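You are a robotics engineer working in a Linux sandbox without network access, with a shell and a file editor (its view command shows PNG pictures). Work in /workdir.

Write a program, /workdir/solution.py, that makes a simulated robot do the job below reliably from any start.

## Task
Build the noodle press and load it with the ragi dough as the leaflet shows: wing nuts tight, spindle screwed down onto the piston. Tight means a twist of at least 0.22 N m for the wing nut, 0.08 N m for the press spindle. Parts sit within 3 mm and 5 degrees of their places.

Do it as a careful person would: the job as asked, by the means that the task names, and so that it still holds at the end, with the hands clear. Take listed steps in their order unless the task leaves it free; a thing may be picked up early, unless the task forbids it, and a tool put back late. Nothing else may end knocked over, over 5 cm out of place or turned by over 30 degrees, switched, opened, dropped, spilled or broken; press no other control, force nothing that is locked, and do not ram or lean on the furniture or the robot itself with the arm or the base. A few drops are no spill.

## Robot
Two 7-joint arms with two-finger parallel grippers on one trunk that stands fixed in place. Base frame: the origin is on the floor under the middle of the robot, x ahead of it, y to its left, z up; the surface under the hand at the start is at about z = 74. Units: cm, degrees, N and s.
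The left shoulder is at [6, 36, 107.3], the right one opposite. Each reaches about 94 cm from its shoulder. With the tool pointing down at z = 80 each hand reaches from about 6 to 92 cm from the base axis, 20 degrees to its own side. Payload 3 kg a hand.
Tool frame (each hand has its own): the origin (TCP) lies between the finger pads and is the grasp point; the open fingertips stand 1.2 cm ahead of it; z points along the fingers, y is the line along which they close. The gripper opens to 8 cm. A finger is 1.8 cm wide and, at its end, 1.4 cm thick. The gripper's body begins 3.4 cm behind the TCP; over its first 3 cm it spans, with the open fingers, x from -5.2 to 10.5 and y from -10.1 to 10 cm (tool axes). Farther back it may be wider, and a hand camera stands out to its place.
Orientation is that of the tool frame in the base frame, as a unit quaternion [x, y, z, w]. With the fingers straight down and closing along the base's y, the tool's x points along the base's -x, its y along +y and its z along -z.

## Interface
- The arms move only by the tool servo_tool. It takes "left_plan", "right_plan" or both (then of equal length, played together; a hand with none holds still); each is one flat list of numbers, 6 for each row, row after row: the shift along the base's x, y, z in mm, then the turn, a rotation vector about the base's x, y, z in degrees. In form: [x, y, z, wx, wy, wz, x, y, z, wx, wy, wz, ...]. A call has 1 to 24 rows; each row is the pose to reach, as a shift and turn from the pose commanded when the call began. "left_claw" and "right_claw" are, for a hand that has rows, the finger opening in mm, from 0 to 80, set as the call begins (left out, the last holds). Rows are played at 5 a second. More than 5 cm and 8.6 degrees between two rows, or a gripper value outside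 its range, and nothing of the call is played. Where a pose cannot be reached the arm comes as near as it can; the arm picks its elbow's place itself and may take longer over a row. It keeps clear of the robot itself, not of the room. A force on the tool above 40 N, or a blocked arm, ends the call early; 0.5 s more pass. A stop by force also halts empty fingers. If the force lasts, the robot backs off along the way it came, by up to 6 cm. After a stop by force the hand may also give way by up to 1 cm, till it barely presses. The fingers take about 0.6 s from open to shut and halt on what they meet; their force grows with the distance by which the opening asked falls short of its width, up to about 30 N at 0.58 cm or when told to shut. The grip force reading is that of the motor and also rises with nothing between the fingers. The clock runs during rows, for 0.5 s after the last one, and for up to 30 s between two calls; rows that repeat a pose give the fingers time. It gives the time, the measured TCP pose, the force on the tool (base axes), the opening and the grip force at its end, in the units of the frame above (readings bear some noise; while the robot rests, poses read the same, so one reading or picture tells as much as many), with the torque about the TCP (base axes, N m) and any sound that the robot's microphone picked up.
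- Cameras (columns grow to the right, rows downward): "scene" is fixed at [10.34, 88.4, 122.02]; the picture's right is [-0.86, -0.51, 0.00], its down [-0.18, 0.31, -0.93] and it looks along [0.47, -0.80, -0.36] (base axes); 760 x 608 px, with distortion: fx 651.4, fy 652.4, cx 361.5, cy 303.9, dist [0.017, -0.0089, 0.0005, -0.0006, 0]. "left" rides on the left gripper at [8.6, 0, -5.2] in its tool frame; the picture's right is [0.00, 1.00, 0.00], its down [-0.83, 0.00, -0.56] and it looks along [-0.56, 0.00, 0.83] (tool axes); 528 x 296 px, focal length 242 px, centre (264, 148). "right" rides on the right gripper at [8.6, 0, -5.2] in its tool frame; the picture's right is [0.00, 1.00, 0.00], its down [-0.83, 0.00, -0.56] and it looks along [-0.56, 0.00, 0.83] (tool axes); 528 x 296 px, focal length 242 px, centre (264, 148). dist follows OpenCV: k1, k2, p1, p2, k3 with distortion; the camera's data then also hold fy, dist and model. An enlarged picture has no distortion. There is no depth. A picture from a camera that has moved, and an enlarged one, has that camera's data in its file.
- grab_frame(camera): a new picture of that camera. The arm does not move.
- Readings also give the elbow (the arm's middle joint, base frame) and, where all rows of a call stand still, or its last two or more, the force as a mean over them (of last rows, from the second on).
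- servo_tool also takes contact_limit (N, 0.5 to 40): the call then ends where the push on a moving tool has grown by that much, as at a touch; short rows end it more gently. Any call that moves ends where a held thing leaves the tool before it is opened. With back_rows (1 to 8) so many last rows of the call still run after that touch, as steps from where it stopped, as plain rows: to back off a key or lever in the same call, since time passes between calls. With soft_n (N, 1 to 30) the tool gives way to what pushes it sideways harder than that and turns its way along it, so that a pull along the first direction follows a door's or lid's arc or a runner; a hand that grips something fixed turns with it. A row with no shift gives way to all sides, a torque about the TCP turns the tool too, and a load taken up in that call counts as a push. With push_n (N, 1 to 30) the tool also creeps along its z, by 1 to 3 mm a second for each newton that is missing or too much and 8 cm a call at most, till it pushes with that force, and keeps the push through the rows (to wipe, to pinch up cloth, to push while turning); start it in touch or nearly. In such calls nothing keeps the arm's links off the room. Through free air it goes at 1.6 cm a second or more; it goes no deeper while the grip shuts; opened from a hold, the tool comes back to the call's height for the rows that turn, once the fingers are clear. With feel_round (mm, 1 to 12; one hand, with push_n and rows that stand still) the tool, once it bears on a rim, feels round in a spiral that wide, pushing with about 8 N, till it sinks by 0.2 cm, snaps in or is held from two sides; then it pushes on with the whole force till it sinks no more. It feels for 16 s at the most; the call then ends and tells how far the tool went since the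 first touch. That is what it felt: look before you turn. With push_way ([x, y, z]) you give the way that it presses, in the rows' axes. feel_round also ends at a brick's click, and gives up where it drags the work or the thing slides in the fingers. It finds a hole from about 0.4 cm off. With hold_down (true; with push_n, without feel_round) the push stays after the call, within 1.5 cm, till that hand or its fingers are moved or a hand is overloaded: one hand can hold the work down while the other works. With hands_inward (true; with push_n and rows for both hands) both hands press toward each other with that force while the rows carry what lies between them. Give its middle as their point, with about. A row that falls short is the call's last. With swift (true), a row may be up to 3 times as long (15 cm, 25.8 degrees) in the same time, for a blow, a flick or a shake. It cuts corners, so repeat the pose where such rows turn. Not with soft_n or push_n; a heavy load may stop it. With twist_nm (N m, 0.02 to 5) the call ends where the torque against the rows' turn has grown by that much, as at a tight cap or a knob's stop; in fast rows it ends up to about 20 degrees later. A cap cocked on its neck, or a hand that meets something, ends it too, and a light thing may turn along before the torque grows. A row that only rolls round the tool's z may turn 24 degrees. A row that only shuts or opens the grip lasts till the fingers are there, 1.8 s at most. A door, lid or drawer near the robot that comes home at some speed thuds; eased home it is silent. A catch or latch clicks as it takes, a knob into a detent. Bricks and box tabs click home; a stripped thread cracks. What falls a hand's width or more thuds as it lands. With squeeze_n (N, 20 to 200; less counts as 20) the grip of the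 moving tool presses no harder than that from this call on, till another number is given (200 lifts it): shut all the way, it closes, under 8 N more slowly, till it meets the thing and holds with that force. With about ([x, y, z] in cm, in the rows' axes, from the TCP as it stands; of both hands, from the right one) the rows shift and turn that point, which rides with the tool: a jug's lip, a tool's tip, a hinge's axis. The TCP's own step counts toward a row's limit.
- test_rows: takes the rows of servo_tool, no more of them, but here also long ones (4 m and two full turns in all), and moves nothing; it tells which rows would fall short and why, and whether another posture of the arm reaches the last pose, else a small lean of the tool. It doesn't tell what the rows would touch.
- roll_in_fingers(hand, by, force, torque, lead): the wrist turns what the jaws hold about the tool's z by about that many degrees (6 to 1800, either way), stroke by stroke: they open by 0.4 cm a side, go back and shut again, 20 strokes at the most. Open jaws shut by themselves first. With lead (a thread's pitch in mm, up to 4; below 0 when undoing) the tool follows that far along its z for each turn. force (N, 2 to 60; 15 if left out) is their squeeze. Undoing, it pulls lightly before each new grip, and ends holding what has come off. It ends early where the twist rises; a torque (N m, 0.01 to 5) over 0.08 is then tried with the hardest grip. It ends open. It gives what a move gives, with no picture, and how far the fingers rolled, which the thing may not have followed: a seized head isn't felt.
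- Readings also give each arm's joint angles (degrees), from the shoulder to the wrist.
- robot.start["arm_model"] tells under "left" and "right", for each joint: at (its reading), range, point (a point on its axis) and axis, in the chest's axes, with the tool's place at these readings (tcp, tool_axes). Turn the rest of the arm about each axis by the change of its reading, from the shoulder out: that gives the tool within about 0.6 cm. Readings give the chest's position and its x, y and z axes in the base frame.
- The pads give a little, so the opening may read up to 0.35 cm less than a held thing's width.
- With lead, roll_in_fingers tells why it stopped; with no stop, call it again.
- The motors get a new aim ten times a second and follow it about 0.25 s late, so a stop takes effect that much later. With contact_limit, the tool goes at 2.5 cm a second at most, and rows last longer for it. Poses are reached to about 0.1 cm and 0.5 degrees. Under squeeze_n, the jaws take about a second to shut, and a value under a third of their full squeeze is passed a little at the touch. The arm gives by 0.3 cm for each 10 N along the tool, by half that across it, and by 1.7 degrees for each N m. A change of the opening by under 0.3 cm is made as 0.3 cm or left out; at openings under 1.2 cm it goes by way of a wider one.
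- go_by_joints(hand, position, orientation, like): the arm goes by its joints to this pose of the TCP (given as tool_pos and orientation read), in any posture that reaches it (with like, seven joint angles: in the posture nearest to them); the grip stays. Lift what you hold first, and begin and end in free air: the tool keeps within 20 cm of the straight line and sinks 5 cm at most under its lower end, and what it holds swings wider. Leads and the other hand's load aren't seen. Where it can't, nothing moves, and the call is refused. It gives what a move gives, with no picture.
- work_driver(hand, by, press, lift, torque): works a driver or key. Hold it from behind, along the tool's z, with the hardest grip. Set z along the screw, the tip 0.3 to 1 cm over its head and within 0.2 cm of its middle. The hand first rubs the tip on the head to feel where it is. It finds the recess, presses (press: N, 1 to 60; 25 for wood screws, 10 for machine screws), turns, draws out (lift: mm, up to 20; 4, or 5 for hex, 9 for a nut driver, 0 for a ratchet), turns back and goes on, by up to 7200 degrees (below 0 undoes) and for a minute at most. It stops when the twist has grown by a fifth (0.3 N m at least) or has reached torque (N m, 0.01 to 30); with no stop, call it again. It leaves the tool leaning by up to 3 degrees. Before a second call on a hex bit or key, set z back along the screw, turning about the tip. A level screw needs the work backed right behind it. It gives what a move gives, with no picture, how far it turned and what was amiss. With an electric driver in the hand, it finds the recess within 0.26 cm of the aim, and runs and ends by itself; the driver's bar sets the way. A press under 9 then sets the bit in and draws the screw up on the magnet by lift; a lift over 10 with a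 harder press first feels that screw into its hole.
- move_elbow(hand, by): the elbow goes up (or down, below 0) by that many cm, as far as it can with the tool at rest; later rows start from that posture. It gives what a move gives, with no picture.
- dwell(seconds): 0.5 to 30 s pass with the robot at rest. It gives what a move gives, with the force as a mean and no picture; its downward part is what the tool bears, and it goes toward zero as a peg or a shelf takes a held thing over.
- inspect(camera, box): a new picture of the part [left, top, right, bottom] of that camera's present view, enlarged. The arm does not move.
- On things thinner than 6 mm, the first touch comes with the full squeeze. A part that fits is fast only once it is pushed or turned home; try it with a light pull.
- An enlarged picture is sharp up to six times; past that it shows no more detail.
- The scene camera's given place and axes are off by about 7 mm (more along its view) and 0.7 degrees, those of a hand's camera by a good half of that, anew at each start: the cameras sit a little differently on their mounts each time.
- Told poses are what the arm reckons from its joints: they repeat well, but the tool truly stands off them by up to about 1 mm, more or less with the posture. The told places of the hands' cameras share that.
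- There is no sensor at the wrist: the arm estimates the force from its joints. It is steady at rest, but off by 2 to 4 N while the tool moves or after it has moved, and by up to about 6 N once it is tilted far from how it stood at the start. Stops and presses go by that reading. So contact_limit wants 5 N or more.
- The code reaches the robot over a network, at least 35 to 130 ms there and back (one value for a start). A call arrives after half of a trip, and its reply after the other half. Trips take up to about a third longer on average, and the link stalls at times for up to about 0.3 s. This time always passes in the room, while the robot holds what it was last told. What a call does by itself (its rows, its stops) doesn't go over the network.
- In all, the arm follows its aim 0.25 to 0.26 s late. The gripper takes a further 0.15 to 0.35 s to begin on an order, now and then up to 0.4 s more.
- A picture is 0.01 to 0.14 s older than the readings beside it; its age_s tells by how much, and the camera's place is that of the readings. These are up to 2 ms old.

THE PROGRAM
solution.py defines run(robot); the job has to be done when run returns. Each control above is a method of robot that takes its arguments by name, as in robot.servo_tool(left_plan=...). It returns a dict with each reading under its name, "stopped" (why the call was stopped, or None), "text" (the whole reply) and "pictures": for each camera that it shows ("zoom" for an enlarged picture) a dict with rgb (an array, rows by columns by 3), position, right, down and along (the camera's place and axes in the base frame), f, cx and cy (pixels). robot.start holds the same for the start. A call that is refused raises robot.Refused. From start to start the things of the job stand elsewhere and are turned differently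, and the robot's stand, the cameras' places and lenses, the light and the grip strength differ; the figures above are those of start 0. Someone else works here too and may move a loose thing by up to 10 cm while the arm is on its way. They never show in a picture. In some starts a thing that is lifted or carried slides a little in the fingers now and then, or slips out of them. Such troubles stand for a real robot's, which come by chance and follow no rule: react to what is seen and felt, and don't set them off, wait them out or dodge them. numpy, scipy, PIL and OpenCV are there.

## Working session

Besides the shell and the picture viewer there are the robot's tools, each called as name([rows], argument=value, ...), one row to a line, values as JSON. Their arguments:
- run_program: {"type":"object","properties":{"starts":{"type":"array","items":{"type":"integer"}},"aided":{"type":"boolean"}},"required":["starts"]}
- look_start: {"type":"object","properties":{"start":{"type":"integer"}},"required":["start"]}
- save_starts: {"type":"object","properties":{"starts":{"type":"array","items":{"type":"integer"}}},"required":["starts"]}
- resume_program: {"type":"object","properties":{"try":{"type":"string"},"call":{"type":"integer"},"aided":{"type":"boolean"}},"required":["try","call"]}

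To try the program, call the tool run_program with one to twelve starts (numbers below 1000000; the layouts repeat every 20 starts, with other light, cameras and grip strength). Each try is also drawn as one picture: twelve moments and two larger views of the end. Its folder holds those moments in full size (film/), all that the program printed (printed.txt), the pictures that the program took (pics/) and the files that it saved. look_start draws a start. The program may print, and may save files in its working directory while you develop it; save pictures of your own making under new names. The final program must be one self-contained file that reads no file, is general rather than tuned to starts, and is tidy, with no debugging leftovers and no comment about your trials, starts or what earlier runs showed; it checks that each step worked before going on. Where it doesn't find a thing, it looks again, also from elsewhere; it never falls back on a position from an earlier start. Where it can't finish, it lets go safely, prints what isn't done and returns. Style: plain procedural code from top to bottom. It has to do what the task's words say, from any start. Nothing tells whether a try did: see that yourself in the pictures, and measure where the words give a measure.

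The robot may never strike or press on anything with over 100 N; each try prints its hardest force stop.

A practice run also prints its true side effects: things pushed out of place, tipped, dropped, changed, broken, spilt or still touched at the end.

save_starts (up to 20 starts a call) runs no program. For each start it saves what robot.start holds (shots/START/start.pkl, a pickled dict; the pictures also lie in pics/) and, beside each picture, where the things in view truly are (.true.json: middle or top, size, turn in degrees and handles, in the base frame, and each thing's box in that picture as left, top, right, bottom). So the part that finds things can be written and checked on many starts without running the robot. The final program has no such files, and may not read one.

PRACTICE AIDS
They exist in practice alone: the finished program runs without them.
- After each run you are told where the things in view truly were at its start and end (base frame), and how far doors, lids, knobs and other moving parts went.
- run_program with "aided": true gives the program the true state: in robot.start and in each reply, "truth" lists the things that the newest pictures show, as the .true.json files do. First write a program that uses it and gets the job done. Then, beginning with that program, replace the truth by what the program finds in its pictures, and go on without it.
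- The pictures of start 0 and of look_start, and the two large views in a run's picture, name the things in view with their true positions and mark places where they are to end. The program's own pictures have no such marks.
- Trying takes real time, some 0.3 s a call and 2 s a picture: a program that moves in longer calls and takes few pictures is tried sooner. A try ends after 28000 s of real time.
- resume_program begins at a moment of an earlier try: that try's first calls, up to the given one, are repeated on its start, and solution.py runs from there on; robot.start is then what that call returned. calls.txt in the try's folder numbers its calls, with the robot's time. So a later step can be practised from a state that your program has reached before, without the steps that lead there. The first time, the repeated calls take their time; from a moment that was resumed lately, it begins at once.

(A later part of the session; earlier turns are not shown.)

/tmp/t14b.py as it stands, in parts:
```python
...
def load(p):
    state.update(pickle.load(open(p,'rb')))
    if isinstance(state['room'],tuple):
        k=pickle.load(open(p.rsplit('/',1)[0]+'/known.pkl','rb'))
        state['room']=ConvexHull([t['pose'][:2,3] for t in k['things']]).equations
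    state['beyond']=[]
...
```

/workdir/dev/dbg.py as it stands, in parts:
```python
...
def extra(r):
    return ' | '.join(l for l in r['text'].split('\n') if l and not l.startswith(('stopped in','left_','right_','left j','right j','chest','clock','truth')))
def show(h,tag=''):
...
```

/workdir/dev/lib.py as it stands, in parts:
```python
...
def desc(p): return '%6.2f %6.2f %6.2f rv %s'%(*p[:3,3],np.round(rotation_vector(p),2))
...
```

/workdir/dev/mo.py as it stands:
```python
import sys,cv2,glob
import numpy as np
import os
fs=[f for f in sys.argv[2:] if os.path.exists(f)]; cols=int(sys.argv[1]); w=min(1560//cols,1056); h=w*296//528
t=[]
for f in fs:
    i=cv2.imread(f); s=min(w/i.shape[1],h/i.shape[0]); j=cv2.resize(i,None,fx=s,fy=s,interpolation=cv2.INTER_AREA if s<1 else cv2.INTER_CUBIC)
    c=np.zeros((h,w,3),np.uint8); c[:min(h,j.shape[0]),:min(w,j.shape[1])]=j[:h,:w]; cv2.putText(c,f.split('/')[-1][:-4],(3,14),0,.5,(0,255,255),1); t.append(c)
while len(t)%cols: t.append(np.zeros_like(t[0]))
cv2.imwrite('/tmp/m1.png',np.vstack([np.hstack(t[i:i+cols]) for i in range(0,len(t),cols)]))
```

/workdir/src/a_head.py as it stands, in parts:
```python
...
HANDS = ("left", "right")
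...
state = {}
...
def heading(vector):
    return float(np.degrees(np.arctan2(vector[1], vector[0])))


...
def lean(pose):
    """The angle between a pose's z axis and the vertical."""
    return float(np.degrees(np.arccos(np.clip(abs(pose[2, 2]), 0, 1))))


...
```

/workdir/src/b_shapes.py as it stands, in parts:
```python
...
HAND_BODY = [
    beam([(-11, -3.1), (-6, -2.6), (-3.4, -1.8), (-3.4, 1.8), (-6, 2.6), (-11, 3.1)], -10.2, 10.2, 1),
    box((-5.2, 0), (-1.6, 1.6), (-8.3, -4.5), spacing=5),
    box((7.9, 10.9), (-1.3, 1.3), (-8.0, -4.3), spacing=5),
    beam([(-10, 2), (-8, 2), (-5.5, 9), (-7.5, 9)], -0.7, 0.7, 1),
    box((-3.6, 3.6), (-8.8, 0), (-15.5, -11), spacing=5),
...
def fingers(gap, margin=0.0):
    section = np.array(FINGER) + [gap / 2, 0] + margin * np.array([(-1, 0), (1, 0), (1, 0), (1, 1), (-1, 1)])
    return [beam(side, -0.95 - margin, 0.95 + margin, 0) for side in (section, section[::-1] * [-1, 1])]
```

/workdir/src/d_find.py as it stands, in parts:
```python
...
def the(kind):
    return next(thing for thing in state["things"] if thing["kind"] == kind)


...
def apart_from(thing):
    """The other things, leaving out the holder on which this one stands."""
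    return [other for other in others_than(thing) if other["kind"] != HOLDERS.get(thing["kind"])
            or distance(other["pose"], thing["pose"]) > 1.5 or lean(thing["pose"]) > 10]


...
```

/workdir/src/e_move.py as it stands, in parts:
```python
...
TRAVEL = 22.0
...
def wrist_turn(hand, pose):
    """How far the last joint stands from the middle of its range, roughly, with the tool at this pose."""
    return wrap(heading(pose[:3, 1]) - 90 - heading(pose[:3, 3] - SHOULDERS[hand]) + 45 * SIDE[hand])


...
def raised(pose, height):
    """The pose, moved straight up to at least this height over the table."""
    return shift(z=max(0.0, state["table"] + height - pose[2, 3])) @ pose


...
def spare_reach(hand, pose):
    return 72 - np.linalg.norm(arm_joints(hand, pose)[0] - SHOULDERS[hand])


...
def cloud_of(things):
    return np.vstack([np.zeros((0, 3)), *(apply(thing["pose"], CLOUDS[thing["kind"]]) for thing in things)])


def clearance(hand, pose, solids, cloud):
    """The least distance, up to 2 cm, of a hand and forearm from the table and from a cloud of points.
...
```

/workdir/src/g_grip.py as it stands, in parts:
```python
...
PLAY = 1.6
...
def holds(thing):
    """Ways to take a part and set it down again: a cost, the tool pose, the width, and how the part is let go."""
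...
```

```bash
cd /workdir && for x in 033_start10:432 033_start15:561 033_start15:914 041_start19:831 041_start19:938 041_start19:968 041_start16:664; do d=${x%:*}; c=${x#*:}; echo "== $x"; awk -F'[][ ]' -v c=$c '$2>=c-18 && $2<=c+30' runs/$d/trace.txt | grep "relay\|gripped\|left the\|heard\|LOOKED\|held" | cut -c1-210 | tail -8; done
```

```text
== 033_start10:432
[416 577] relay wing nut right cost -0.42 lean 10 tool 23>57 width 4.1 [44.45 18.82 75.93]
[428 598] gripped p [ 58.57 -34.17  75.6 ] rv [ 30.    -8.59 148.14] F [-2.5, 1.2, 2.5] Tz -0.11 gap 4.06 26.5
[429 598] held wing nut   0.00   0.10   0.00 rv [0.53 0.04 0.64] 0.83 gap 4.06 TRUE err [-0.06  0.03 -0.01] in tool [-0.31  0.05  0.89] tilt 90/89.7
[431 599] held wing nut   0.00   0.03  -0.06 rv [-0.28 -1.13  0.75] 0.90 gap 4.06 TRUE err [-0.05 -0.06  0.02] in tool [-0.31 -0.01  0.86] tilt 90/89.1
[432 603] STOP stopped in row 16 (right hand): the held thing left the tool; the commanded pose is now the measured
[432 603]    > servo_tool heard: thud
== 033_start15:561
[543 702] relay wing nut left cost -0.37 lean 18 tool 23>49 width 4.1 [ 50.53 -17.8   76.09]
[544 702] relay wing nut right cost -0.36 lean 18 tool 23>49 width 4.1 [ 51.54 -17.38  76.09]
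[556 723] gripped p [ 37.71 -16.87  75.62] rv [ 31.38  -6.59 149.07] F [0.1, -1.5, -1.6] Tz 0.31 gap 4.03 43.9
[557 723] held wing nut   0.00   0.10  -0.03 rv [-0.47 -0.2  -0.14] 0.90 gap 4.03 TRUE err [-0.1  -0.09  0.03] in tool [-0.37 -0.05  0.94] tilt 90/89.2
[559 724] held wing nut   0.00   0.03   0.00 rv [0.31 0.04 0.4 ] 0.90 gap 4.03 TRUE err [-0.06 -0.08  0.07] in tool [-0.33 -0.02  0.98] tilt 90/89.2
[561 730] STOP stopped in row 4 (right hand): the held thing left the tool; the commanded pose is now the measured 
[578 752] LOOKED wing nut True near [ 50.3  -17.59  74.87] est [ 50.74 -15.86  74.88] 90 [([50.8, -15.8, 74.9], 90), ([35.3, 20.9, 74.9], 90)]
[578 752] relay wing nut left cost -0.42 lean 10 tool 23>57 width 4.1 [ 50.45 -11.83  75.92]
== 033_start15:914
[910 1266] gripped p [ 53.36 -11.75  75.57] rv [  -0.      0.27 -108.55] F [0.3, 0.5, 4.0] Tz 0.28 gap 1.63 43.8
[911 1266] held wing nut   0.00  -0.08  -0.04 rv [ 0.83 -2.14 -1.65] 0.82 gap 1.63 TRUE err [-4.68 -1.03  0.22] in tool [-4.75 -1.1   0.66] tilt 90/2.3
[913 1267] held wing nut   0.00   0.01   0.01 rv [-0.79 -0.02  0.3 ] 0.87 gap 1.63 TRUE err [-4.68 -1.04  3.17] in tool [-4.75 -1.1   3.62] tilt 90/2.2
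[914 1272] STOP stopped in row 22 (left hand): the held thing left the tool; the commanded pose is now the measured 
[914 1272]    > servo_tool heard: thud
[932 1300] LOOKED wing nut True near [38.28 22.7  74.  ] est [37.91 19.88 75.02] 1 [([50.8, -15.9, 74.9], 90), ([60.3, 19.3, 90.2], 0)]
[942 1325] gripped p [37.99 19.86 75.54] rv [-0.34  1.37 -2.64] F [1.0, 0.5, 2.7] Tz 0.21 gap 1.63 44.6
[943 1325] held wing nut   0.00   0.02  -0.06 rv [-0.51 -1.43 -1.09] 0.84 gap 1.63 TRUE err [-21.96   0.36 -15.66] in tool [-21.96   0.37 -15.19] tilt 0/0.4
== 041_start19:831
[814 1117] held wing nut   0.00  -0.07  -0.01 rv [0.15 1.34 0.87] 0.67 gap 4.06 TRUE err [ 0.31  0.07 -0.13] in tool [-0.11 -0.02  0.73] tilt 26/27.0
[827 1136] gripped p [32.93 13.53 75.55] rv [-0.11  0.   -9.18] F [2.1, -1.3, -1.8] Tz -0.22 gap 1.66 27.2
[828 1136] held wing nut   0.01  -0.02  -0.04 rv [ 0.29 -0.67  0.88] 0.84 gap 1.66 TRUE err [-0.08  0.01  0.02] in tool [-0.07 -0.02  0.45] tilt 0/0.8
[830 1137] held wing nut   0.00  -0.04  -0.01 rv [-0.68 -0.16 -0.19] 0.91 gap 1.66 TRUE err [-0.04  0.08  0.01] in tool [-0.04  0.02  0.43] tilt 0/1.0
[831 1139] STOP stopped in row 6 (left hand): the held thing left the tool; the commanded pose is now the measured o
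== 041_start19:938
[936 1296] held wing nut   0.00  -0.04  -0.02 rv [-0.33 -0.23  0.62] 0.91 gap 4.05 TRUE err [-0.04  0.12  0.03] in tool [-0.23  0.07  1.05] tilt 90/88.6
[938 1302] STOP stopped in row 4 (right hand): the held thing left the tool; the commanded pose is now the measured 
[938 1302]    > servo_tool heard: thud
[955 1325] LOOKED wing nut True near [ 55.47 -10.03  74.87] est [ 62.19 -20.91  74.97] 0 [([35.7, 7.3, 74.7], 122), ([62.2, -20.8, 75.1], 0)]
[964 1345] gripped p [ 62.4  -20.82  75.45] rv [0.11 0.34 6.19] F [-0.7, 1.2, 1.0] Tz -0.09 gap 1.66 27.5
[965 1345] held wing nut   0.00   0.04  -0.08 rv [-0.12 -0.71 -0.2 ] 0.85 gap 1.66 TRUE err [ 0.11  0.19 -0.06] in tool [0.18 0.14 0.35] tilt 0/0.6
[967 1346] held wing nut   0.00   0.02  -0.00 rv [0.06 0.04 0.2 ] 0.89 gap 1.66 TRUE err [ 0.08  0.16 -0.06] in tool [0.15 0.13 0.35] tilt 0/0.5
[968 1348] STOP stopped in row 6 (right hand): the held thing left the tool; the commanded pose is now the measured 
== 041_start19:968
[965 1345] held wing nut   0.00   0.04  -0.08 rv [-0.12 -0.71 -0.2 ] 0.85 gap 1.66 TRUE err [ 0.11  0.19 -0.06] in tool [0.18 0.14 0.35] tilt 0/0.6
[967 1346] held wing nut   0.00   0.02  -0.00 rv [0.06 0.04 0.2 ] 0.89 gap 1.66 TRUE err [ 0.08  0.16 -0.06] in tool [0.15 0.13 0.35] tilt 0/0.5
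[968 1348] STOP stopped in row 6 (right hand): the held thing left the tool; the commanded pose is now the measured 
[983 1367] LOOKED wing nut True near [ 53.41 -12.78  73.88] est [ 58.8  -20.16  74.8 ] 90 [([35.7, 7.3, 74.7], 122), ([58.8, -20.0, 74.9], 90)]
[983 1367] relay wing nut right cost -0.44 lean 10 tool 23>57 width 4.1 [ 56.13 -10.34  75.94]
[992 1381] gripped p [ 58.85 -20.47  75.64] rv [ 19.8  -17.49  90.39] F [0.7, 1.2, 1.4] Tz -0.11 gap 4.06 27.4
[993 1381] held wing nut   0.00  -0.02  -0.10 rv [-0.67 -1.07 -0.63] 0.88 gap 4.06 TRUE err [ 0.06  0.08 -0.05] in tool [-0.13  0.02  0.87] tilt 90/88.4
[995 1382] held wing nut   0.00  -0.01   0.02 rv [-0.09 -0.06  0.31] 0.76 gap 4.06 TRUE err [ 0.17  0.03 -0.05] in tool [-0.02 -0.04  0.89] tilt 90/88.3
== 041_start16:664
[660 934] gripped p [32.96 14.11 75.5 ] rv [-0.12  0.   29.8 ] F [2.6, -0.6, 0.7] Tz 0.0 gap 1.67 30.1
[661 934] held wing nut   0.00   0.10   0.05 rv [ 0.6  -1.2  -0.86] 0.80 gap 1.67 TRUE err [ 0.01 -0.14 -0.05] in tool [-0.03 -0.03  0.4 ] tilt 0/1.4
[663 935] held wing nut   0.00  -0.03   0.03 rv [ 0.73 -1.07  1.17] 0.88 gap 1.67 TRUE err [ 0.06 -0.15 -0.03] in tool [ 0.02 -0.08  0.45] tilt 0/2.7
[664 937] STOP stopped in row 6 (left hand): the held thing left the tool; the commanded pose is now the measured o
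[689 974] LOOKED wing nut True near [35.95 19.22 74.  ] est [34.13 19.95 74.87] 90 [([59.4, 18.2, 90.2], 0), ([34.1, 19.9, 74.9], 90)]
[689 974] relay wing nut right cost 1.40 lean 90 tool 0>0 width 4.1 [ 37.06 -17.37  75.4 ]
```

```bash
cd /workdir && sed -n 880,910p runs/041_start14/calls.txt | tr '\n' ';'; python - <<'E'
import pickle
s=pickle.load(open('/workdir/shots/0/start.pkl','rb'))
am=s['arm_model']
print(type(am), am.keys())
for k,v in am['left'].items(): print(k,v)
E
python dev/mo.py 2 runs/041_start14/film/11*.png runs/041_start11/film/11*.png
```

```text
880 1258.9 s servo_tool;881 1262.2 s go_by_joints;882 1263.2 s servo_tool;883 1267.3 s go_by_joints;884 1267.3 s test_rows;885 1267.4 s test_rows;886 1269.9 s servo_tool;887 1271.5 s servo_tool;888 1271.5 s inspect;889 1274.1 s servo_tool;890 1274.2 s inspect;891 1276.2 s servo_tool;892 1277.9 s servo_tool;893 1278.0 s inspect;894 1279.1 s servo_tool;895 1279.2 s inspect;896 1283.6 s servo_tool;897 1284.5 s servo_tool;898 1284.6 s inspect;899 1285.9 s servo_tool;900 1288.0 s servo_tool;901 1289.3 s servo_tool;902 1295.2 s servo_tool;903 1296.0 s servo_tool;904 1297.5 s servo_tool;905 1298.9 s servo_tool;906 1301.4 s servo_tool;907 1305.6 s go_by_joints;<class 'dict'> dict_keys(['left', 'right'])
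at [16.15, 23.1, 3.76, 99.43, -1.69, 57.46, 20.44]
range [[-164.0, 164.0], [-99.0, 99.0], [-164.0, 164.0], [6.0, 174.0], [-164.0, 164.0], [-33.0, 179.0], [-209.0, 119.0]]
point [[6.0, 36.0, 0.0], [6.0, 36.0, 0.0], [17.91, 32.55, 29.07], [25.03, 29.93, 25.84], [59.6, 17.24, 12.17], [59.6, 17.24, 12.17], [67.85, 14.14, 1.48]]
axis [[0.0, 0.0, -1.0], [0.2782, 0.9605, 0.0], [-0.3769, 0.1091, -0.9198], [0.3355, 0.9417, -0.0257], [-0.7899, 0.2961, 0.537], [0.3505, 0.9366, -0.0008], [-0.0007, 0.0011, 1.0]]
slides [False, False, False, False, False, False, False]
tcp [67.86, 14.13, -8.52]
tool_axes [[-1.0, 0.0012, -0.0007], [0.0013, 1.0, -0.0011], [0.0007, -0.0011, -1.0]]
```

View /tmp/m1.png

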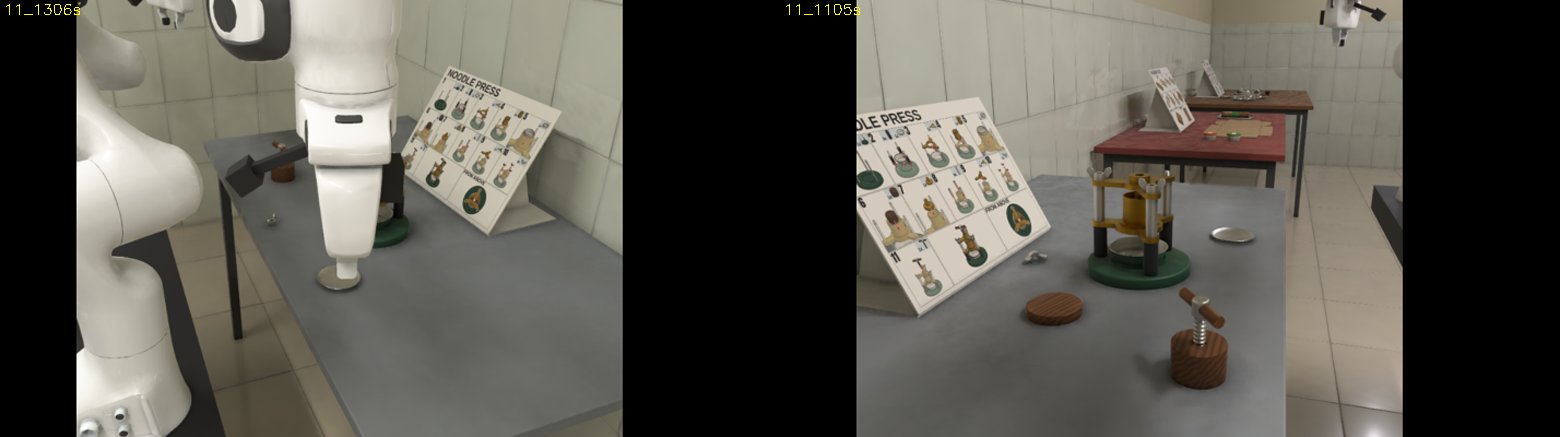

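```bash
cd /workdir && cat dev/lib.py | head -30; cat > dev/t20.py <<'E'
exec(open('dev/t14.py').read().split("if __name__")[0])
for run_ in ('041_start11','041_start6'):
    load(f'runs/{run_}/s14.pkl')
    th=[t for t in state['things'] if t['kind']=='wing nut' and 'place' not in t][0]
    print(run_,desc(th['pose']),lean(th['pose']),'axis heading',heading(th['pose'][:3,2]),'leaflet',desc(the('leaflet')['pose']),'base',the('base')['pose'][:2,3])
    cloud=cloud_of(apart_from(th)); seen=set()
    for cost,start,width,short,part in sorted(holds(th),key=first):
        if short!=90: continue
        row=[]
        for hand in HANDS:
            cl={k:clearance(hand,start,HAND_BODY+fingers(width+PLAY),cloud_of([t for t in apart_from(th) if (t['kind']=='leaflet')==(k=='L')])) for k in 'LP'}
            row.append('%s reach %.1f/%.1f wr %.0f L %.1f P %.1f'%(hand[0],spare_reach(hand,start),spare_reach(hand,raised(start,TRAVEL)),wrist_turn(hand,start),cl['L'],cl['P']))
        k=(round(lean(start)),round(heading(start[:3,1])),round(heading(start[:3,2])))
        if k in seen: continue
        seen.add(k)
        if len(seen)<40: print('%.2f w%.1f tilt %2.0f dir %4.0f yaw %4.0f'%(cost,width,lean(start),heading(start[:3,2]),heading(start[:3,1])-90),row[0] if run_.endswith('11') else row[0])
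E
python dev/t20.py
```

```text
import sys,glob,pickle,json,time
import numpy as np
np.set_printoptions(precision=3,suppress=True,linewidth=200)
for _f in sorted(glob.glob('/workdir/src/*.py')): exec(compile(open(_f).read(),_f,'exec'))
state['mount']={h:np.eye(4) for h in HANDS}; state['table']=74.0; state['things']=[]
def overlay(pic,form,pose,blockers=(),scale=1,im=None,col=None):
    if im is None: im=cv2.resize(pic['rgb'][:,:,::-1],None,fx=scale,fy=scale,interpolation=cv2.INTER_CUBIC).copy()
    P,_,_,_,good=edge_equations(pic,form,pose,0.05,blockers)
    for u,g in zip(project(pic,P)[0],good):
        cv2.circle(im,(int((u[0]*scale-.5)*16),int((u[1]*scale-.5)*16)),10,col or ((0,255,0) if g else (0,0,255)),-1,cv2.LINE_AA,4)
    return im
def mosaic(ims,cols,out='/tmp/m1.png',size=None):
    if size is None: size=(max(i.shape[1] for i in ims),max(i.shape[0] for i in ims))
    t=[]
    for i in ims:
        s=min(size[0]/i.shape[1],size[1]/i.shape[0])
        j=cv2.resize(i,None,fx=s,fy=s,interpolation=cv2.INTER_AREA if s<1 else cv2.INTER_CUBIC) if s!=1 else i
        c=np.zeros((size[1],size[0],3),np.uint8); c[:min(j.shape[0],size[1]),:min(j.shape[1],size[0])]=j[:size[1],:size[0]]; t.append(c)
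    while len(t)%cols: t.append(np.zeros_like(t[0]))
    cv2.imwrite(out,np.vstack([np.hstack(t[i:i+cols]) for i in range(0,len(t),cols)]))
def desc(p): return '%6.2f %6.2f %6.2f rv %s'%(*p[:3,3],np.round(rotation_vector(p),2))
NAMES={'press base':'base','steel noodle dish':'dish','barrel cradle':'cradle','head plate':'head plate','press barrel':'barrel','noodle die':'die','ragi dough':'dough','brass piston':'piston','black press leg':'leg','steel press sleeve':'sleeve','wing nut':'wing nut'}
import cv2
def loadpic(path,hand):
    d=json.load(open(path+'.json')); d['rgb']=cv2.imread(path+'.png')[:,:,::-1].copy(); return prepared(d,hand)
def trace(*a): print(*a)
041_start11  81.94  25.62  74.91 rv [  36.81 -104.36 -102.88] 89.66091555325589 axis heading 130.16276616523996 leaflet  87.00  29.52  73.99 rv [ 0.01  0.13 -2.94] base [62.902 24.947]
2.00 w4.1 tilt  0 dir    0 yaw -230 l reach 4.4/4.6 wr -178 L 0.0 P -0.7
2.00 w4.1 tilt  0 dir    0 yaw  -50 l reach 4.4/4.6 wr 2 L 0.0 P -0.7
2.03 w4.1 tilt 13 dir  130 yaw -230 l reach 0.9/0.9 wr -178 L -0.6 P 0.5
2.03 w4.1 tilt 13 dir  -50 yaw -230 l reach 7.2/8.1 wr -178 L 0.5 P -2.2
2.03 w4.1 tilt 13 dir  -50 yaw  -50 l reach 7.2/8.1 wr 2 L 0.5 P -2.2
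2.03 w4.1 tilt 13 dir  130 yaw  -50 l reach 0.9/0.9 wr 2 L -0.3 P 0.5
2.05 w4.1 tilt 23 dir  130 yaw -230 l reach -2.0/-2.1 wr -178 L -1.1 P 0.1
2.05 w4.1 tilt 23 dir  -50 yaw -230 l reach 8.9/10.4 wr -178 L 0.7 P -3.3
2.05 w4.1 tilt 23 dir  -50 yaw  -50 l reach 8.9/10.4 wr 2 L 0.7 P -3.3
2.05 w4.1 tilt 23 dir  130 yaw  -50 l reach -2.0/-2.1 wr 2 L -0.9 P 0.1
2.07 w4.1 tilt 37 dir  130 yaw -230 l reach -6.3/-6.0 wr -178 L -1.1 P -1.1
2.07 w4.1 tilt 37 dir  -50 yaw -230 l reach 10.0/12.8 wr -178 L 1.3 P -3.5
2.07 w4.1 tilt 37 dir  -50 yaw  -50 l reach 10.0/12.8 wr 2 L -1.1 P -1.1
2.07 w4.1 tilt 37 dir  130 yaw  -50 l reach -6.3/-6.0 wr 2 L -2.0 P -0.4
2.09 w4.1 tilt 46 dir  130 yaw -230 l reach -9.0/-8.4 wr -178 L -2.9 P -2.9
2.09 w4.1 tilt 46 dir  -50 yaw -230 l reach 10.2/13.7 wr -178 L 1.4 P -4.2
2.09 w4.1 tilt 46 dir  -50 yaw  -50 l reach 10.2/13.7 wr 2 L -2.9 P -2.9
2.09 w4.1 tilt 46 dir  130 yaw  -50 l reach -9.0/-8.4 wr 2 L -5.3 P -1.9
2.50 w1.4 tilt  0 dir    0 yaw -140 l reach 3.8/4.0 wr -87 L -0.2 P -0.7
2.50 w1.4 tilt  0 dir    0 yaw   40 l reach 3.8/4.0 wr 93 L -0.1 P -0.7
2.53 w1.4 tilt 13 dir -140 yaw -140 l reach 0.6/0.6 wr -87 L -1.0 P 1.7
2.53 w1.4 tilt 13 dir   40 yaw -140 l reach 6.4/7.2 wr -87 L 0.5 P -3.2
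2.53 w1.4 tilt 13 dir   40 yaw   40 l reach 6.4/7.2 wr 93 L 0.5 P -3.2
2.53 w1.4 tilt 13 dir -140 yaw   40 l reach 0.6/0.6 wr 93 L -0.5 P 1.7
2.55 w1.4 tilt 23 dir -140 yaw -140 l reach -2.1/-2.1 wr -87 L -1.2 P 1.6
2.55 w1.4 tilt 23 dir   40 yaw -140 l reach 7.9/9.4 wr -87 L 0.7 P -5.1
2.55 w1.4 tilt 23 dir   40 yaw   40 l reach 7.9/9.4 wr 93 L 0.7 P -5.1
2.55 w1.4 tilt 23 dir -140 yaw   40 l reach -2.1/-2.1 wr 93 L -1.2 P 1.6
2.57 w1.4 tilt 37 dir -140 yaw -140 l reach -6.1/-5.8 wr -88 L -1.1 P -1.1
2.57 w1.4 tilt 37 dir   40 yaw -140 l reach 9.0/11.6 wr -87 L 1.2 P -7.9
2.57 w1.4 tilt 37 dir   40 yaw   40 l reach 9.0/11.6 wr 93 L -1.1 P -1.1
2.57 w1.4 tilt 37 dir -140 yaw   40 l reach -6.1/-5.8 wr 92 L -3.0 P 0.9
2.59 w1.4 tilt 46 dir -140 yaw -140 l reach -8.7/-8.0 wr -88 L -2.9 P -2.9
2.59 w1.4 tilt 46 dir   40 yaw -140 l reach 9.3/12.5 wr -87 L 1.3 P -8.4
2.59 w1.4 tilt 46 dir   40 yaw   40 l reach 9.3/12.5 wr 93 L -2.9 P -2.9
2.59 w1.4 tilt 46 dir -140 yaw   40 l reach -8.7/-8.0 wr 92 L -6.6 P 0.3
2.78 w1.8 tilt  0 dir    0 yaw -126 l reach 3.8/4.0 wr -73 L -0.8 P -0.7
2.78 w1.8 tilt  0 dir    0 yaw -154 l reach 3.8/4.0 wr -101 L -0.5 P -0.7
2.78 w1.8 tilt  0 dir    0 yaw   54 l reach 3.8/4.0 wr 107 L -0.8 P -0.7
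041_start6  61.65  27.32  75.33 rv [105.01  70.09  38.  ] 58.084336944766434 axis heading -23.460288767964173 leaflet  67.91  28.62  74.08 rv [-0.04  0.99  1.59] base [46.492 19.663]
2.00 w4.1 tilt  0 dir    0 yaw  -23 l reach 21.9/22.3 wr 31 L 1.2 P -0.6
2.00 w4.1 tilt  0 dir    0 yaw -203 l reach 21.9/22.3 wr -149 L -0.8 P -0.6
2.50 w1.4 tilt  0 dir    0 yaw   67 l reach 22.6/23.0 wr 121 L -0.8 P -0.7
2.50 w1.4 tilt  0 dir    0 yaw -113 l reach 22.6/23.0 wr -59 L -0.8 P -0.7
2.53 w1.4 tilt 13 dir   67 yaw   67 l reach 23.1/24.0 wr 121 L -0.5 P -2.7
2.53 w1.4 tilt 13 dir -113 yaw   67 l reach 21.2/21.5 wr 121 L -1.1 P 1.2
2.53 w1.4 tilt 13 dir -113 yaw -113 l reach 21.2/21.5 wr -59 L -1.1 P 1.2
2.53 w1.4 tilt 13 dir   67 yaw -113 l reach 23.1/24.0 wr -59 L -0.5 P -2.7
2.55 w1.4 tilt 23 dir   67 yaw   67 l reach 22.9/24.4 wr 121 L -0.2 P -4.5
2.55 w1.4 tilt 23 dir -113 yaw   67 l reach 19.7/20.2 wr 120 L -1.5 P 2.0
2.55 w1.4 tilt 23 dir -113 yaw -113 l reach 19.7/20.2 wr -60 L -1.5 P 1.6
2.55 w1.4 tilt 23 dir   67 yaw -113 l reach 22.9/24.4 wr -59 L -0.2 P -4.5
2.57 w1.4 tilt 37 dir   67 yaw   67 l reach 22.1/24.5 wr 121 L -1.1 P -1.1
2.57 w1.4 tilt 37 dir -113 yaw   67 l reach 17.2/18.2 wr 120 L -2.0 P 2.0
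2.57 w1.4 tilt 37 dir -113 yaw -113 l reach 17.2/18.2 wr -60 L -1.1 P -1.1
2.57 w1.4 tilt 37 dir   67 yaw -113 l reach 22.1/24.5 wr -59 L -0.0 P -6.9
2.59 w1.4 tilt 46 dir   67 yaw   67 l reach 21.4/24.4 wr 121 L -2.9 P -2.9
2.59 w1.4 tilt 46 dir -113 yaw   67 l reach 15.4/17.0 wr 120 L -2.5 P 1.4
2.59 w1.4 tilt 46 dir -113 yaw -113 l reach 15.4/17.0 wr -60 L -2.9 P -2.9
2.59 w1.4 tilt 46 dir   67 yaw -113 l reach 21.4/24.4 wr -59 L -0.1 P -8.5
2.78 w1.8 tilt  0 dir    0 yaw   81 l reach 22.6/23.0 wr 135 L -1.2 P -0.7
2.78 w1.8 tilt  0 dir    0 yaw   53 l reach 22.6/23.0 wr 107 L -0.2 P -0.7
2.78 w1.8 tilt  0 dir    0 yaw  -99 l reach 22.6/23.0 wr -45 L -1.2 P -0.7
2.78 w1.8 tilt  0 dir    0 yaw -127 l reach 22.6/23.0 wr -73 L -0.2 P -0.7
2.81 w1.8 tilt 13 dir   81 yaw   81 l reach 22.2/22.8 wr 135 L -1.0 P -2.7
2.81 w1.8 tilt 13 dir  -99 yaw   81 l reach 22.1/22.7 wr 134 L -1.3 P 0.9
2.81 w1.8 tilt 13 dir   53 yaw   53 l reach 24.0/25.1 wr 107 L 0.2 P -3.1
2.81 w1.8 tilt 13 dir -127 yaw   53 l reach 20.2/20.4 wr 107 L -0.6 P 0.5
2.81 w1.8 tilt 13 dir  -99 yaw  -99 l reach 22.1/22.7 wr -46 L -1.3 P 0.9
2.81 w1.8 tilt 13 dir   81 yaw  -99 l reach 22.2/22.8 wr -45 L -1.0 P -2.7
2.81 w1.8 tilt 13 dir -127 yaw -127 l reach 20.2/20.4 wr -73 L -0.6 P 1.4
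2.81 w1.8 tilt 13 dir   53 yaw -127 l reach 24.0/25.1 wr -73 L 0.2 P -3.1
2.83 w1.8 tilt 23 dir   81 yaw   81 l reach 21.4/22.4 wr 135 L -1.0 P -3.7
2.83 w1.8 tilt 23 dir  -99 yaw   81 l reach 21.3/22.2 wr 134 L -1.5 P 2.0
2.83 w1.8 tilt 23 dir   53 yaw   53 l reach 24.2/26.3 wr 107 L 0.5 P -5.0
2.83 w1.8 tilt 23 dir -127 yaw   53 l reach 18.1/18.3 wr 106 L -1.0 P 1.4
2.83 w1.8 tilt 23 dir  -99 yaw  -99 l reach 21.3/22.2 wr -46 L -1.5 P 1.6
2.83 w1.8 tilt 23 dir   81 yaw  -99 l reach 21.4/22.4 wr -45 L -1.0 P -3.7
2.83 w1.8 tilt 23 dir -127 yaw -127 l reach 18.1/18.3 wr -74 L -1.0 P 1.6
```

```bash
cd /workdir && awk -F'[][ ]' '$2>=455 && $2<=600' runs/041_start0/trace.txt | grep -v "spot" | cut -c1-230 | awk 'NR<=45 || NR%12==0' | head -80
```

```text
[455 619] press  -0.01   0.03  -0.01 rv [-0.01  0.01  0.2 ] 0.86
[456 620] err [-0.02  0.02  0.43] [ 0.08 -0.18 -0.06]
[458 626] down 0.15 p [58.74 -1.73 87.85] rv [ -0.12  -1.05 -39.15] F [2.1, -1.2, 0.7] Tz 0.21 gap 1.78 29.8
[461 629] seated sleeve  -0.01   0.04   0.01 rv [-0.14 -0.27 -0.71] 0.93
[461 629] saved s11 at call 461
[461 629] ===== 12 head plate
[468 637] sight head plate  -0.01   0.06   0.04 rv [-0.03  0.02  0.13] 0.95
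[470 640] sight head plate  -0.03   0.01   0.14 rv [-0.05 -0.01 -0.02] 0.95
[472 643] STOP stopped in row 1 (left hand): the force on the tool passed its limit at 40 N (the readings are from 
[472 643]    > servo_tool stops so far: 1, the hardest at 40 N
[472 643] gripped p [82.67 41.23 76.16] rv [ 0.   -0.11  6.07] F [-1.9, -0.1, 2.2] Tz -0.08 gap 3.42 5.7
[473 643] held head plate   0.03  -0.21   0.01 rv [0.35 0.08 0.5 ] 0.92 gap 3.42 TRUE err [ 0.19  0.05 -0.01] in tool [-0.59  1.52  1.16] tilt 0/0.2
[474 644]    > servo_tool stops so far: 1, the hardest at 40 N
[475 644] held head plate   0.00  -0.02  -0.00 rv [-0.3   0.13 -0.53] 0.20 gap 4.37 TRUE err [0.21 0.04 2.95] in tool [-0.55  1.5   4.11] tilt 0/0.3
[476 650]    > servo_tool stops so far: 1, the hardest at 40 N
[477 651]    > servo_tool stops so far: 1, the hardest at 40 N
[478 652]    > servo_tool stops so far: 1, the hardest at 40 N
[479 652] held head plate  -0.00   0.02  -0.01 rv [ 0.24 -0.16  0.08] 0.12 gap 4.37 TRUE err [19.21 38.51 17.26] in tool [18.44 39.98 18.41] tilt 0/0.4
[481 652] press  -0.01  -0.01   0.02 rv [-0.    0.    0.23] 0.84
[482 654]    > servo_tool stops so far: 1, the hardest at 40 N
[482 654] err [-0.04  0.01  0.37] [ 0.11  0.13 -0.27]
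[483 657]    > servo_tool stops so far: 1, the hardest at 40 N
[484 658]    > servo_tool stops so far: 1, the hardest at 40 N
[484 658] down -0.09 p [61.56  4.41 90.46] rv [  0.12   0.12 -54.  ] F [-2.2, 0.2, 0.7] Tz 0.1 gap 4.37 0.0
[485 659]    > servo_tool stops so far: 1, the hardest at 40 N
[486 660]    > servo_tool stops so far: 1, the hardest at 40 N
[487 660] seated head plate   0.05  -0.01  -0.01 rv [0.06 0.17 0.03] 0.13
[488 664]    > servo_tool stops so far: 1, the hardest at 40 N
[489 665]    > servo_tool stops so far: 1, the hardest at 40 N
[490 665] seated head plate   0.00   0.01  -0.00 rv [-0.02  0.03  0.34] 0.18
[491 669]    > servo_tool stops so far: 1, the hardest at 40 N
[492 670]    > servo_tool stops so far: 1, the hardest at 40 N
[493 670] seated head plate   0.02  -0.02   0.00 rv [ 0.   -0.04 -0.18] 0.15
[494 673]    > servo_tool stops so far: 1, the hardest at 40 N
[495 674]    > servo_tool stops so far: 1, the hardest at 40 N
[497 677]    > servo_tool stops so far: 1, the hardest at 40 N
[498 678]    > servo_tool stops so far: 1, the hardest at 40 N
[500 682]    > servo_tool stops so far: 1, the hardest at 40 N
[501 682]    > servo_tool stops so far: 1, the hardest at 40 N
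[503 685]    > servo_tool stops so far: 1, the hardest at 40 N
[504 686]    > servo_tool stops so far: 1, the hardest at 40 N
[506 697]    > servo_tool stops so far: 1, the hardest at 40 N
[507 700]    > go_by_joints stops so far: 1, the hardest at 40 N
[508 701]    > servo_tool stops so far: 1, the hardest at 40 N
[509 706]    > go_by_joints stops so far: 1, the hardest at 40 N
[513 711]    > servo_tool stops so far: 1, the hardest at 40 N
[530 726]    > servo_tool stops so far: 1, the hardest at 40 N
[546 744]    > servo_tool stops so far: 1, the hardest at 40 N
[563 759]    > servo_tool stops so far: 1, the hardest at 40 N
[580 783]    > servo_tool stops so far: 1, the hardest at 40 N
[591 799]    > servo_tool stops so far: 1, the hardest at 40 N
[600 807] ===== 13 wing nut
```

```bash
cd /workdir && awk -F'[][ ]' '$2>=760 && $2<=830' runs/041_start0/trace.txt | grep -v "spot" | cut -c1-230 | head -40; grep -c relay runs/041_start0/trace.txt; grep relay runs/041_start0/trace.txt | cut -d' ' -f1 | uniq -c | head -30
```

```text
[760 1066]    > servo_tool stops so far: 1, the hardest at 40 N
[761 1068]    > servo_tool stops so far: 1, the hardest at 40 N
[761 1068] gripped p [ 70.04 -13.38  75.62] rv [ 22.84 -15.27 108.94] F [1.2, -0.6, 1.5] Tz -0.05 gap 4.07 29.9
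[762 1068] held wing nut   0.00   0.02  -0.03 rv [ 0.29 -0.27  0.43] 0.84 gap 4.07 TRUE err [-22.09  -4.88  -7.15] in tool [-22.32  -4.88  -6.25] tilt 0/89.3
[763 1070]    > servo_tool stops so far: 1, the hardest at 40 N
[764 1070] held wing nut   0.00  -0.03  -0.03 rv [ 0.58 -0.8  -0.47] 0.95 gap 4.07 TRUE err [-20.9   -4.89  -4.35] in tool [-21.13  -4.92  -3.48] tilt 0/88.5
[765 1075]    > servo_tool stops so far: 1, the hardest at 40 N
[766 1078]    > servo_tool stops so far: 1, the hardest at 40 N
[767 1080]    > servo_tool stops so far: 1, the hardest at 40 N
[768 1080] held wing nut   0.00   0.04   0.10 rv [ 0.32  0.76 -0.04] 0.92 gap 4.07 TRUE err [21.56  9.46  6.46] in tool [21.34  9.46  7.44] tilt 0/18.4
[769 1081]    > servo_tool stops so far: 1, the hardest at 40 N
[770 1083] STOP stopped in row 7 (right hand): the force on the tool changed by as much as was asked; the commanded 
[770 1083]    > servo_tool stops so far: 1, the hardest at 40 N
[770 1083] put -0.04 p [ 66.18 -16.64  76.11] rv [ 29.48  42.27 -65.97] F [0.5, -2.4, 1.9] Tz -0.1 gap 4.07 30.5
[771 1085]    > servo_tool stops so far: 1, the hardest at 40 N
[772 1086]    > servo_tool stops so far: 1, the hardest at 40 N
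[775 1090]    > servo_tool stops so far: 1, the hardest at 40 N
[776 1092]    > servo_tool stops so far: 1, the hardest at 40 N
[777 1092] sight wing nut   0.12  -0.18   0.11 rv [-0.01  0.02 -0.03] 0.93
[778 1095]    > servo_tool stops so far: 1, the hardest at 40 N
[779 1095] sight wing nut   0.13   0.01   0.13 rv [0.05 0.03 1.35] 0.86
[780 1097]    > servo_tool stops so far: 1, the hardest at 40 N
[781 1099]    > servo_tool stops so far: 1, the hardest at 40 N
[781 1099] gripped p [ 65.93 -16.26  75.53] rv [ 0.12 -0.23 22.01] F [-0.2, -0.9, 2.5] Tz -0.12 gap 1.66 29.5
[782 1099] held wing nut   0.01   0.06   0.07 rv [-0.13 -1.03  1.03] 0.86 gap 1.66 TRUE err [-10.25  18.99 -15.02] in tool [-10.3   19.02 -14.6 ] tilt 0/1.1
[783 1100]    > servo_tool stops so far: 1, the hardest at 40 N
[784 1100] held wing nut   0.01   0.02   0.01 rv [-0.03 -0.45  0.05] 0.93 gap 1.66 TRUE err [-10.21  19.01 -12.04] in tool [-10.26  19.07 -11.61] tilt 0/1.5
[785 1105]    > servo_tool stops so far: 1, the hardest at 40 N
[786 1108]    > servo_tool stops so far: 1, the hardest at 40 N
[787 1109]    > servo_tool stops so far: 1, the hardest at 40 N
[788 1109] held wing nut   0.00  -0.11   0.04 rv [ 0.62  0.43 -0.15] 0.91 gap 1.66 TRUE err [7.56 9.14 2.49] in tool [7.52 9.08 2.95] tilt 0/0.8
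[790 1109] press   0.05   0.08   0.00 rv [ 0.   -0.    0.17] 0.36
[792 1114]    > servo_tool stops so far: 1, the hardest at 40 N
[793 1117]    > servo_tool stops so far: 1, the hardest at 40 N
[794 1118]    > servo_tool stops so far: 1, the hardest at 40 N
[795 1118] held wing nut   0.00   0.09  -0.04 rv [-0.28 -0.21 -0.13] 0.92 gap 1.66 TRUE err [-11.4   18.03 -12.06] in tool [-11.44  18.06 -11.63] tilt 0/0.6
[796 1120]    > servo_tool stops so far: 1, the hardest at 40 N
[797 1121] STOP stopped in row 6 (right hand): the force on the tool changed by as much as was asked; the commanded 
[797 1121]    > servo_tool stops so far: 1, the hardest at 40 N
[797 1121] put 0.02 p [ 66.   -16.02  75.54] rv [ 0.23  1.16 25.77] F [2.2, -0.8, 1.5] Tz -0.08 gap 1.66 29.2
4
      1 [600
      1 [748
      1 [952
      1 [973
```

```bash
cd /workdir && sed -i "s/'chest','clock','truth')/'chest','clock','truth','stops so far')/" dev/dbg.py && grep -h "] press" runs/041_start*/trace.txt | awk '{print $NF}' | sort -n | head -20 | tr '\n' ' '; python dev/mo.py 2 runs/041_start0/o047[035]*.jpg runs/041_start0/o0790*.jpg; grep "calib\|mount" runs/041_start0/trace.txt | cut -c1-250
```

```text
0.36 0.46 0.46 0.51 0.51 0.58 0.58 0.65 0.66 0.70 0.71 0.73 0.75 0.76 0.77 0.77 0.78 0.78 0.78 0.78 [83 104] calib right 6 6 [-0.    0.01  0.02  0.88] | [ 0.01  0.   -0.03  0.83] | [ 0.01 -0.    0.    0.83] | [ 0.01 -0.02  0.06  0.86] | [-0.02 -0.01  0.03  0.81] | [ 0.02  0.02 -0.04  0.82]
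[83 104] right mount   0.06   0.00   0.02 rv [-0.22 -0.01  0.08] base  61.49   4.62  74.02 rv [0.   0.   6.14]
[109 153] calib left 7 7 [ 0.01 -0.   -0.    0.79] | [ 0.01 -0.01  0.02  0.77] | [ 0.03  0.01 -0.05  0.83] | [-0.    0.   -0.01  0.88] | [-0.    0.02  0.05  0.84] | [-0.03 -0.01  0.06  0.81] | [ 0.01  0.01 -0.02  0.79]
[109 153] left mount   0.08  -0.36   0.66 rv [-0.01 -0.09 -0.  ] base  61.51   4.45  74.09 rv [-0.01  0.02  6.03]
[726 1024] STOP stopped in row 8 (left hand): the torque grew by the amount asked; the commanded pose is now the mea
[922 1345] STOP stopped in row 7 (right hand): the torque grew by the amount asked; the commanded pose is now the me
[1099 1632] STOP stopped in row 7 (right hand): the torque grew by the amount asked; the commanded pose is now the me
[1196 1777] STOP stopped in row 20 (left hand): the torque grew by the amount asked; the commanded pose is now the me
```

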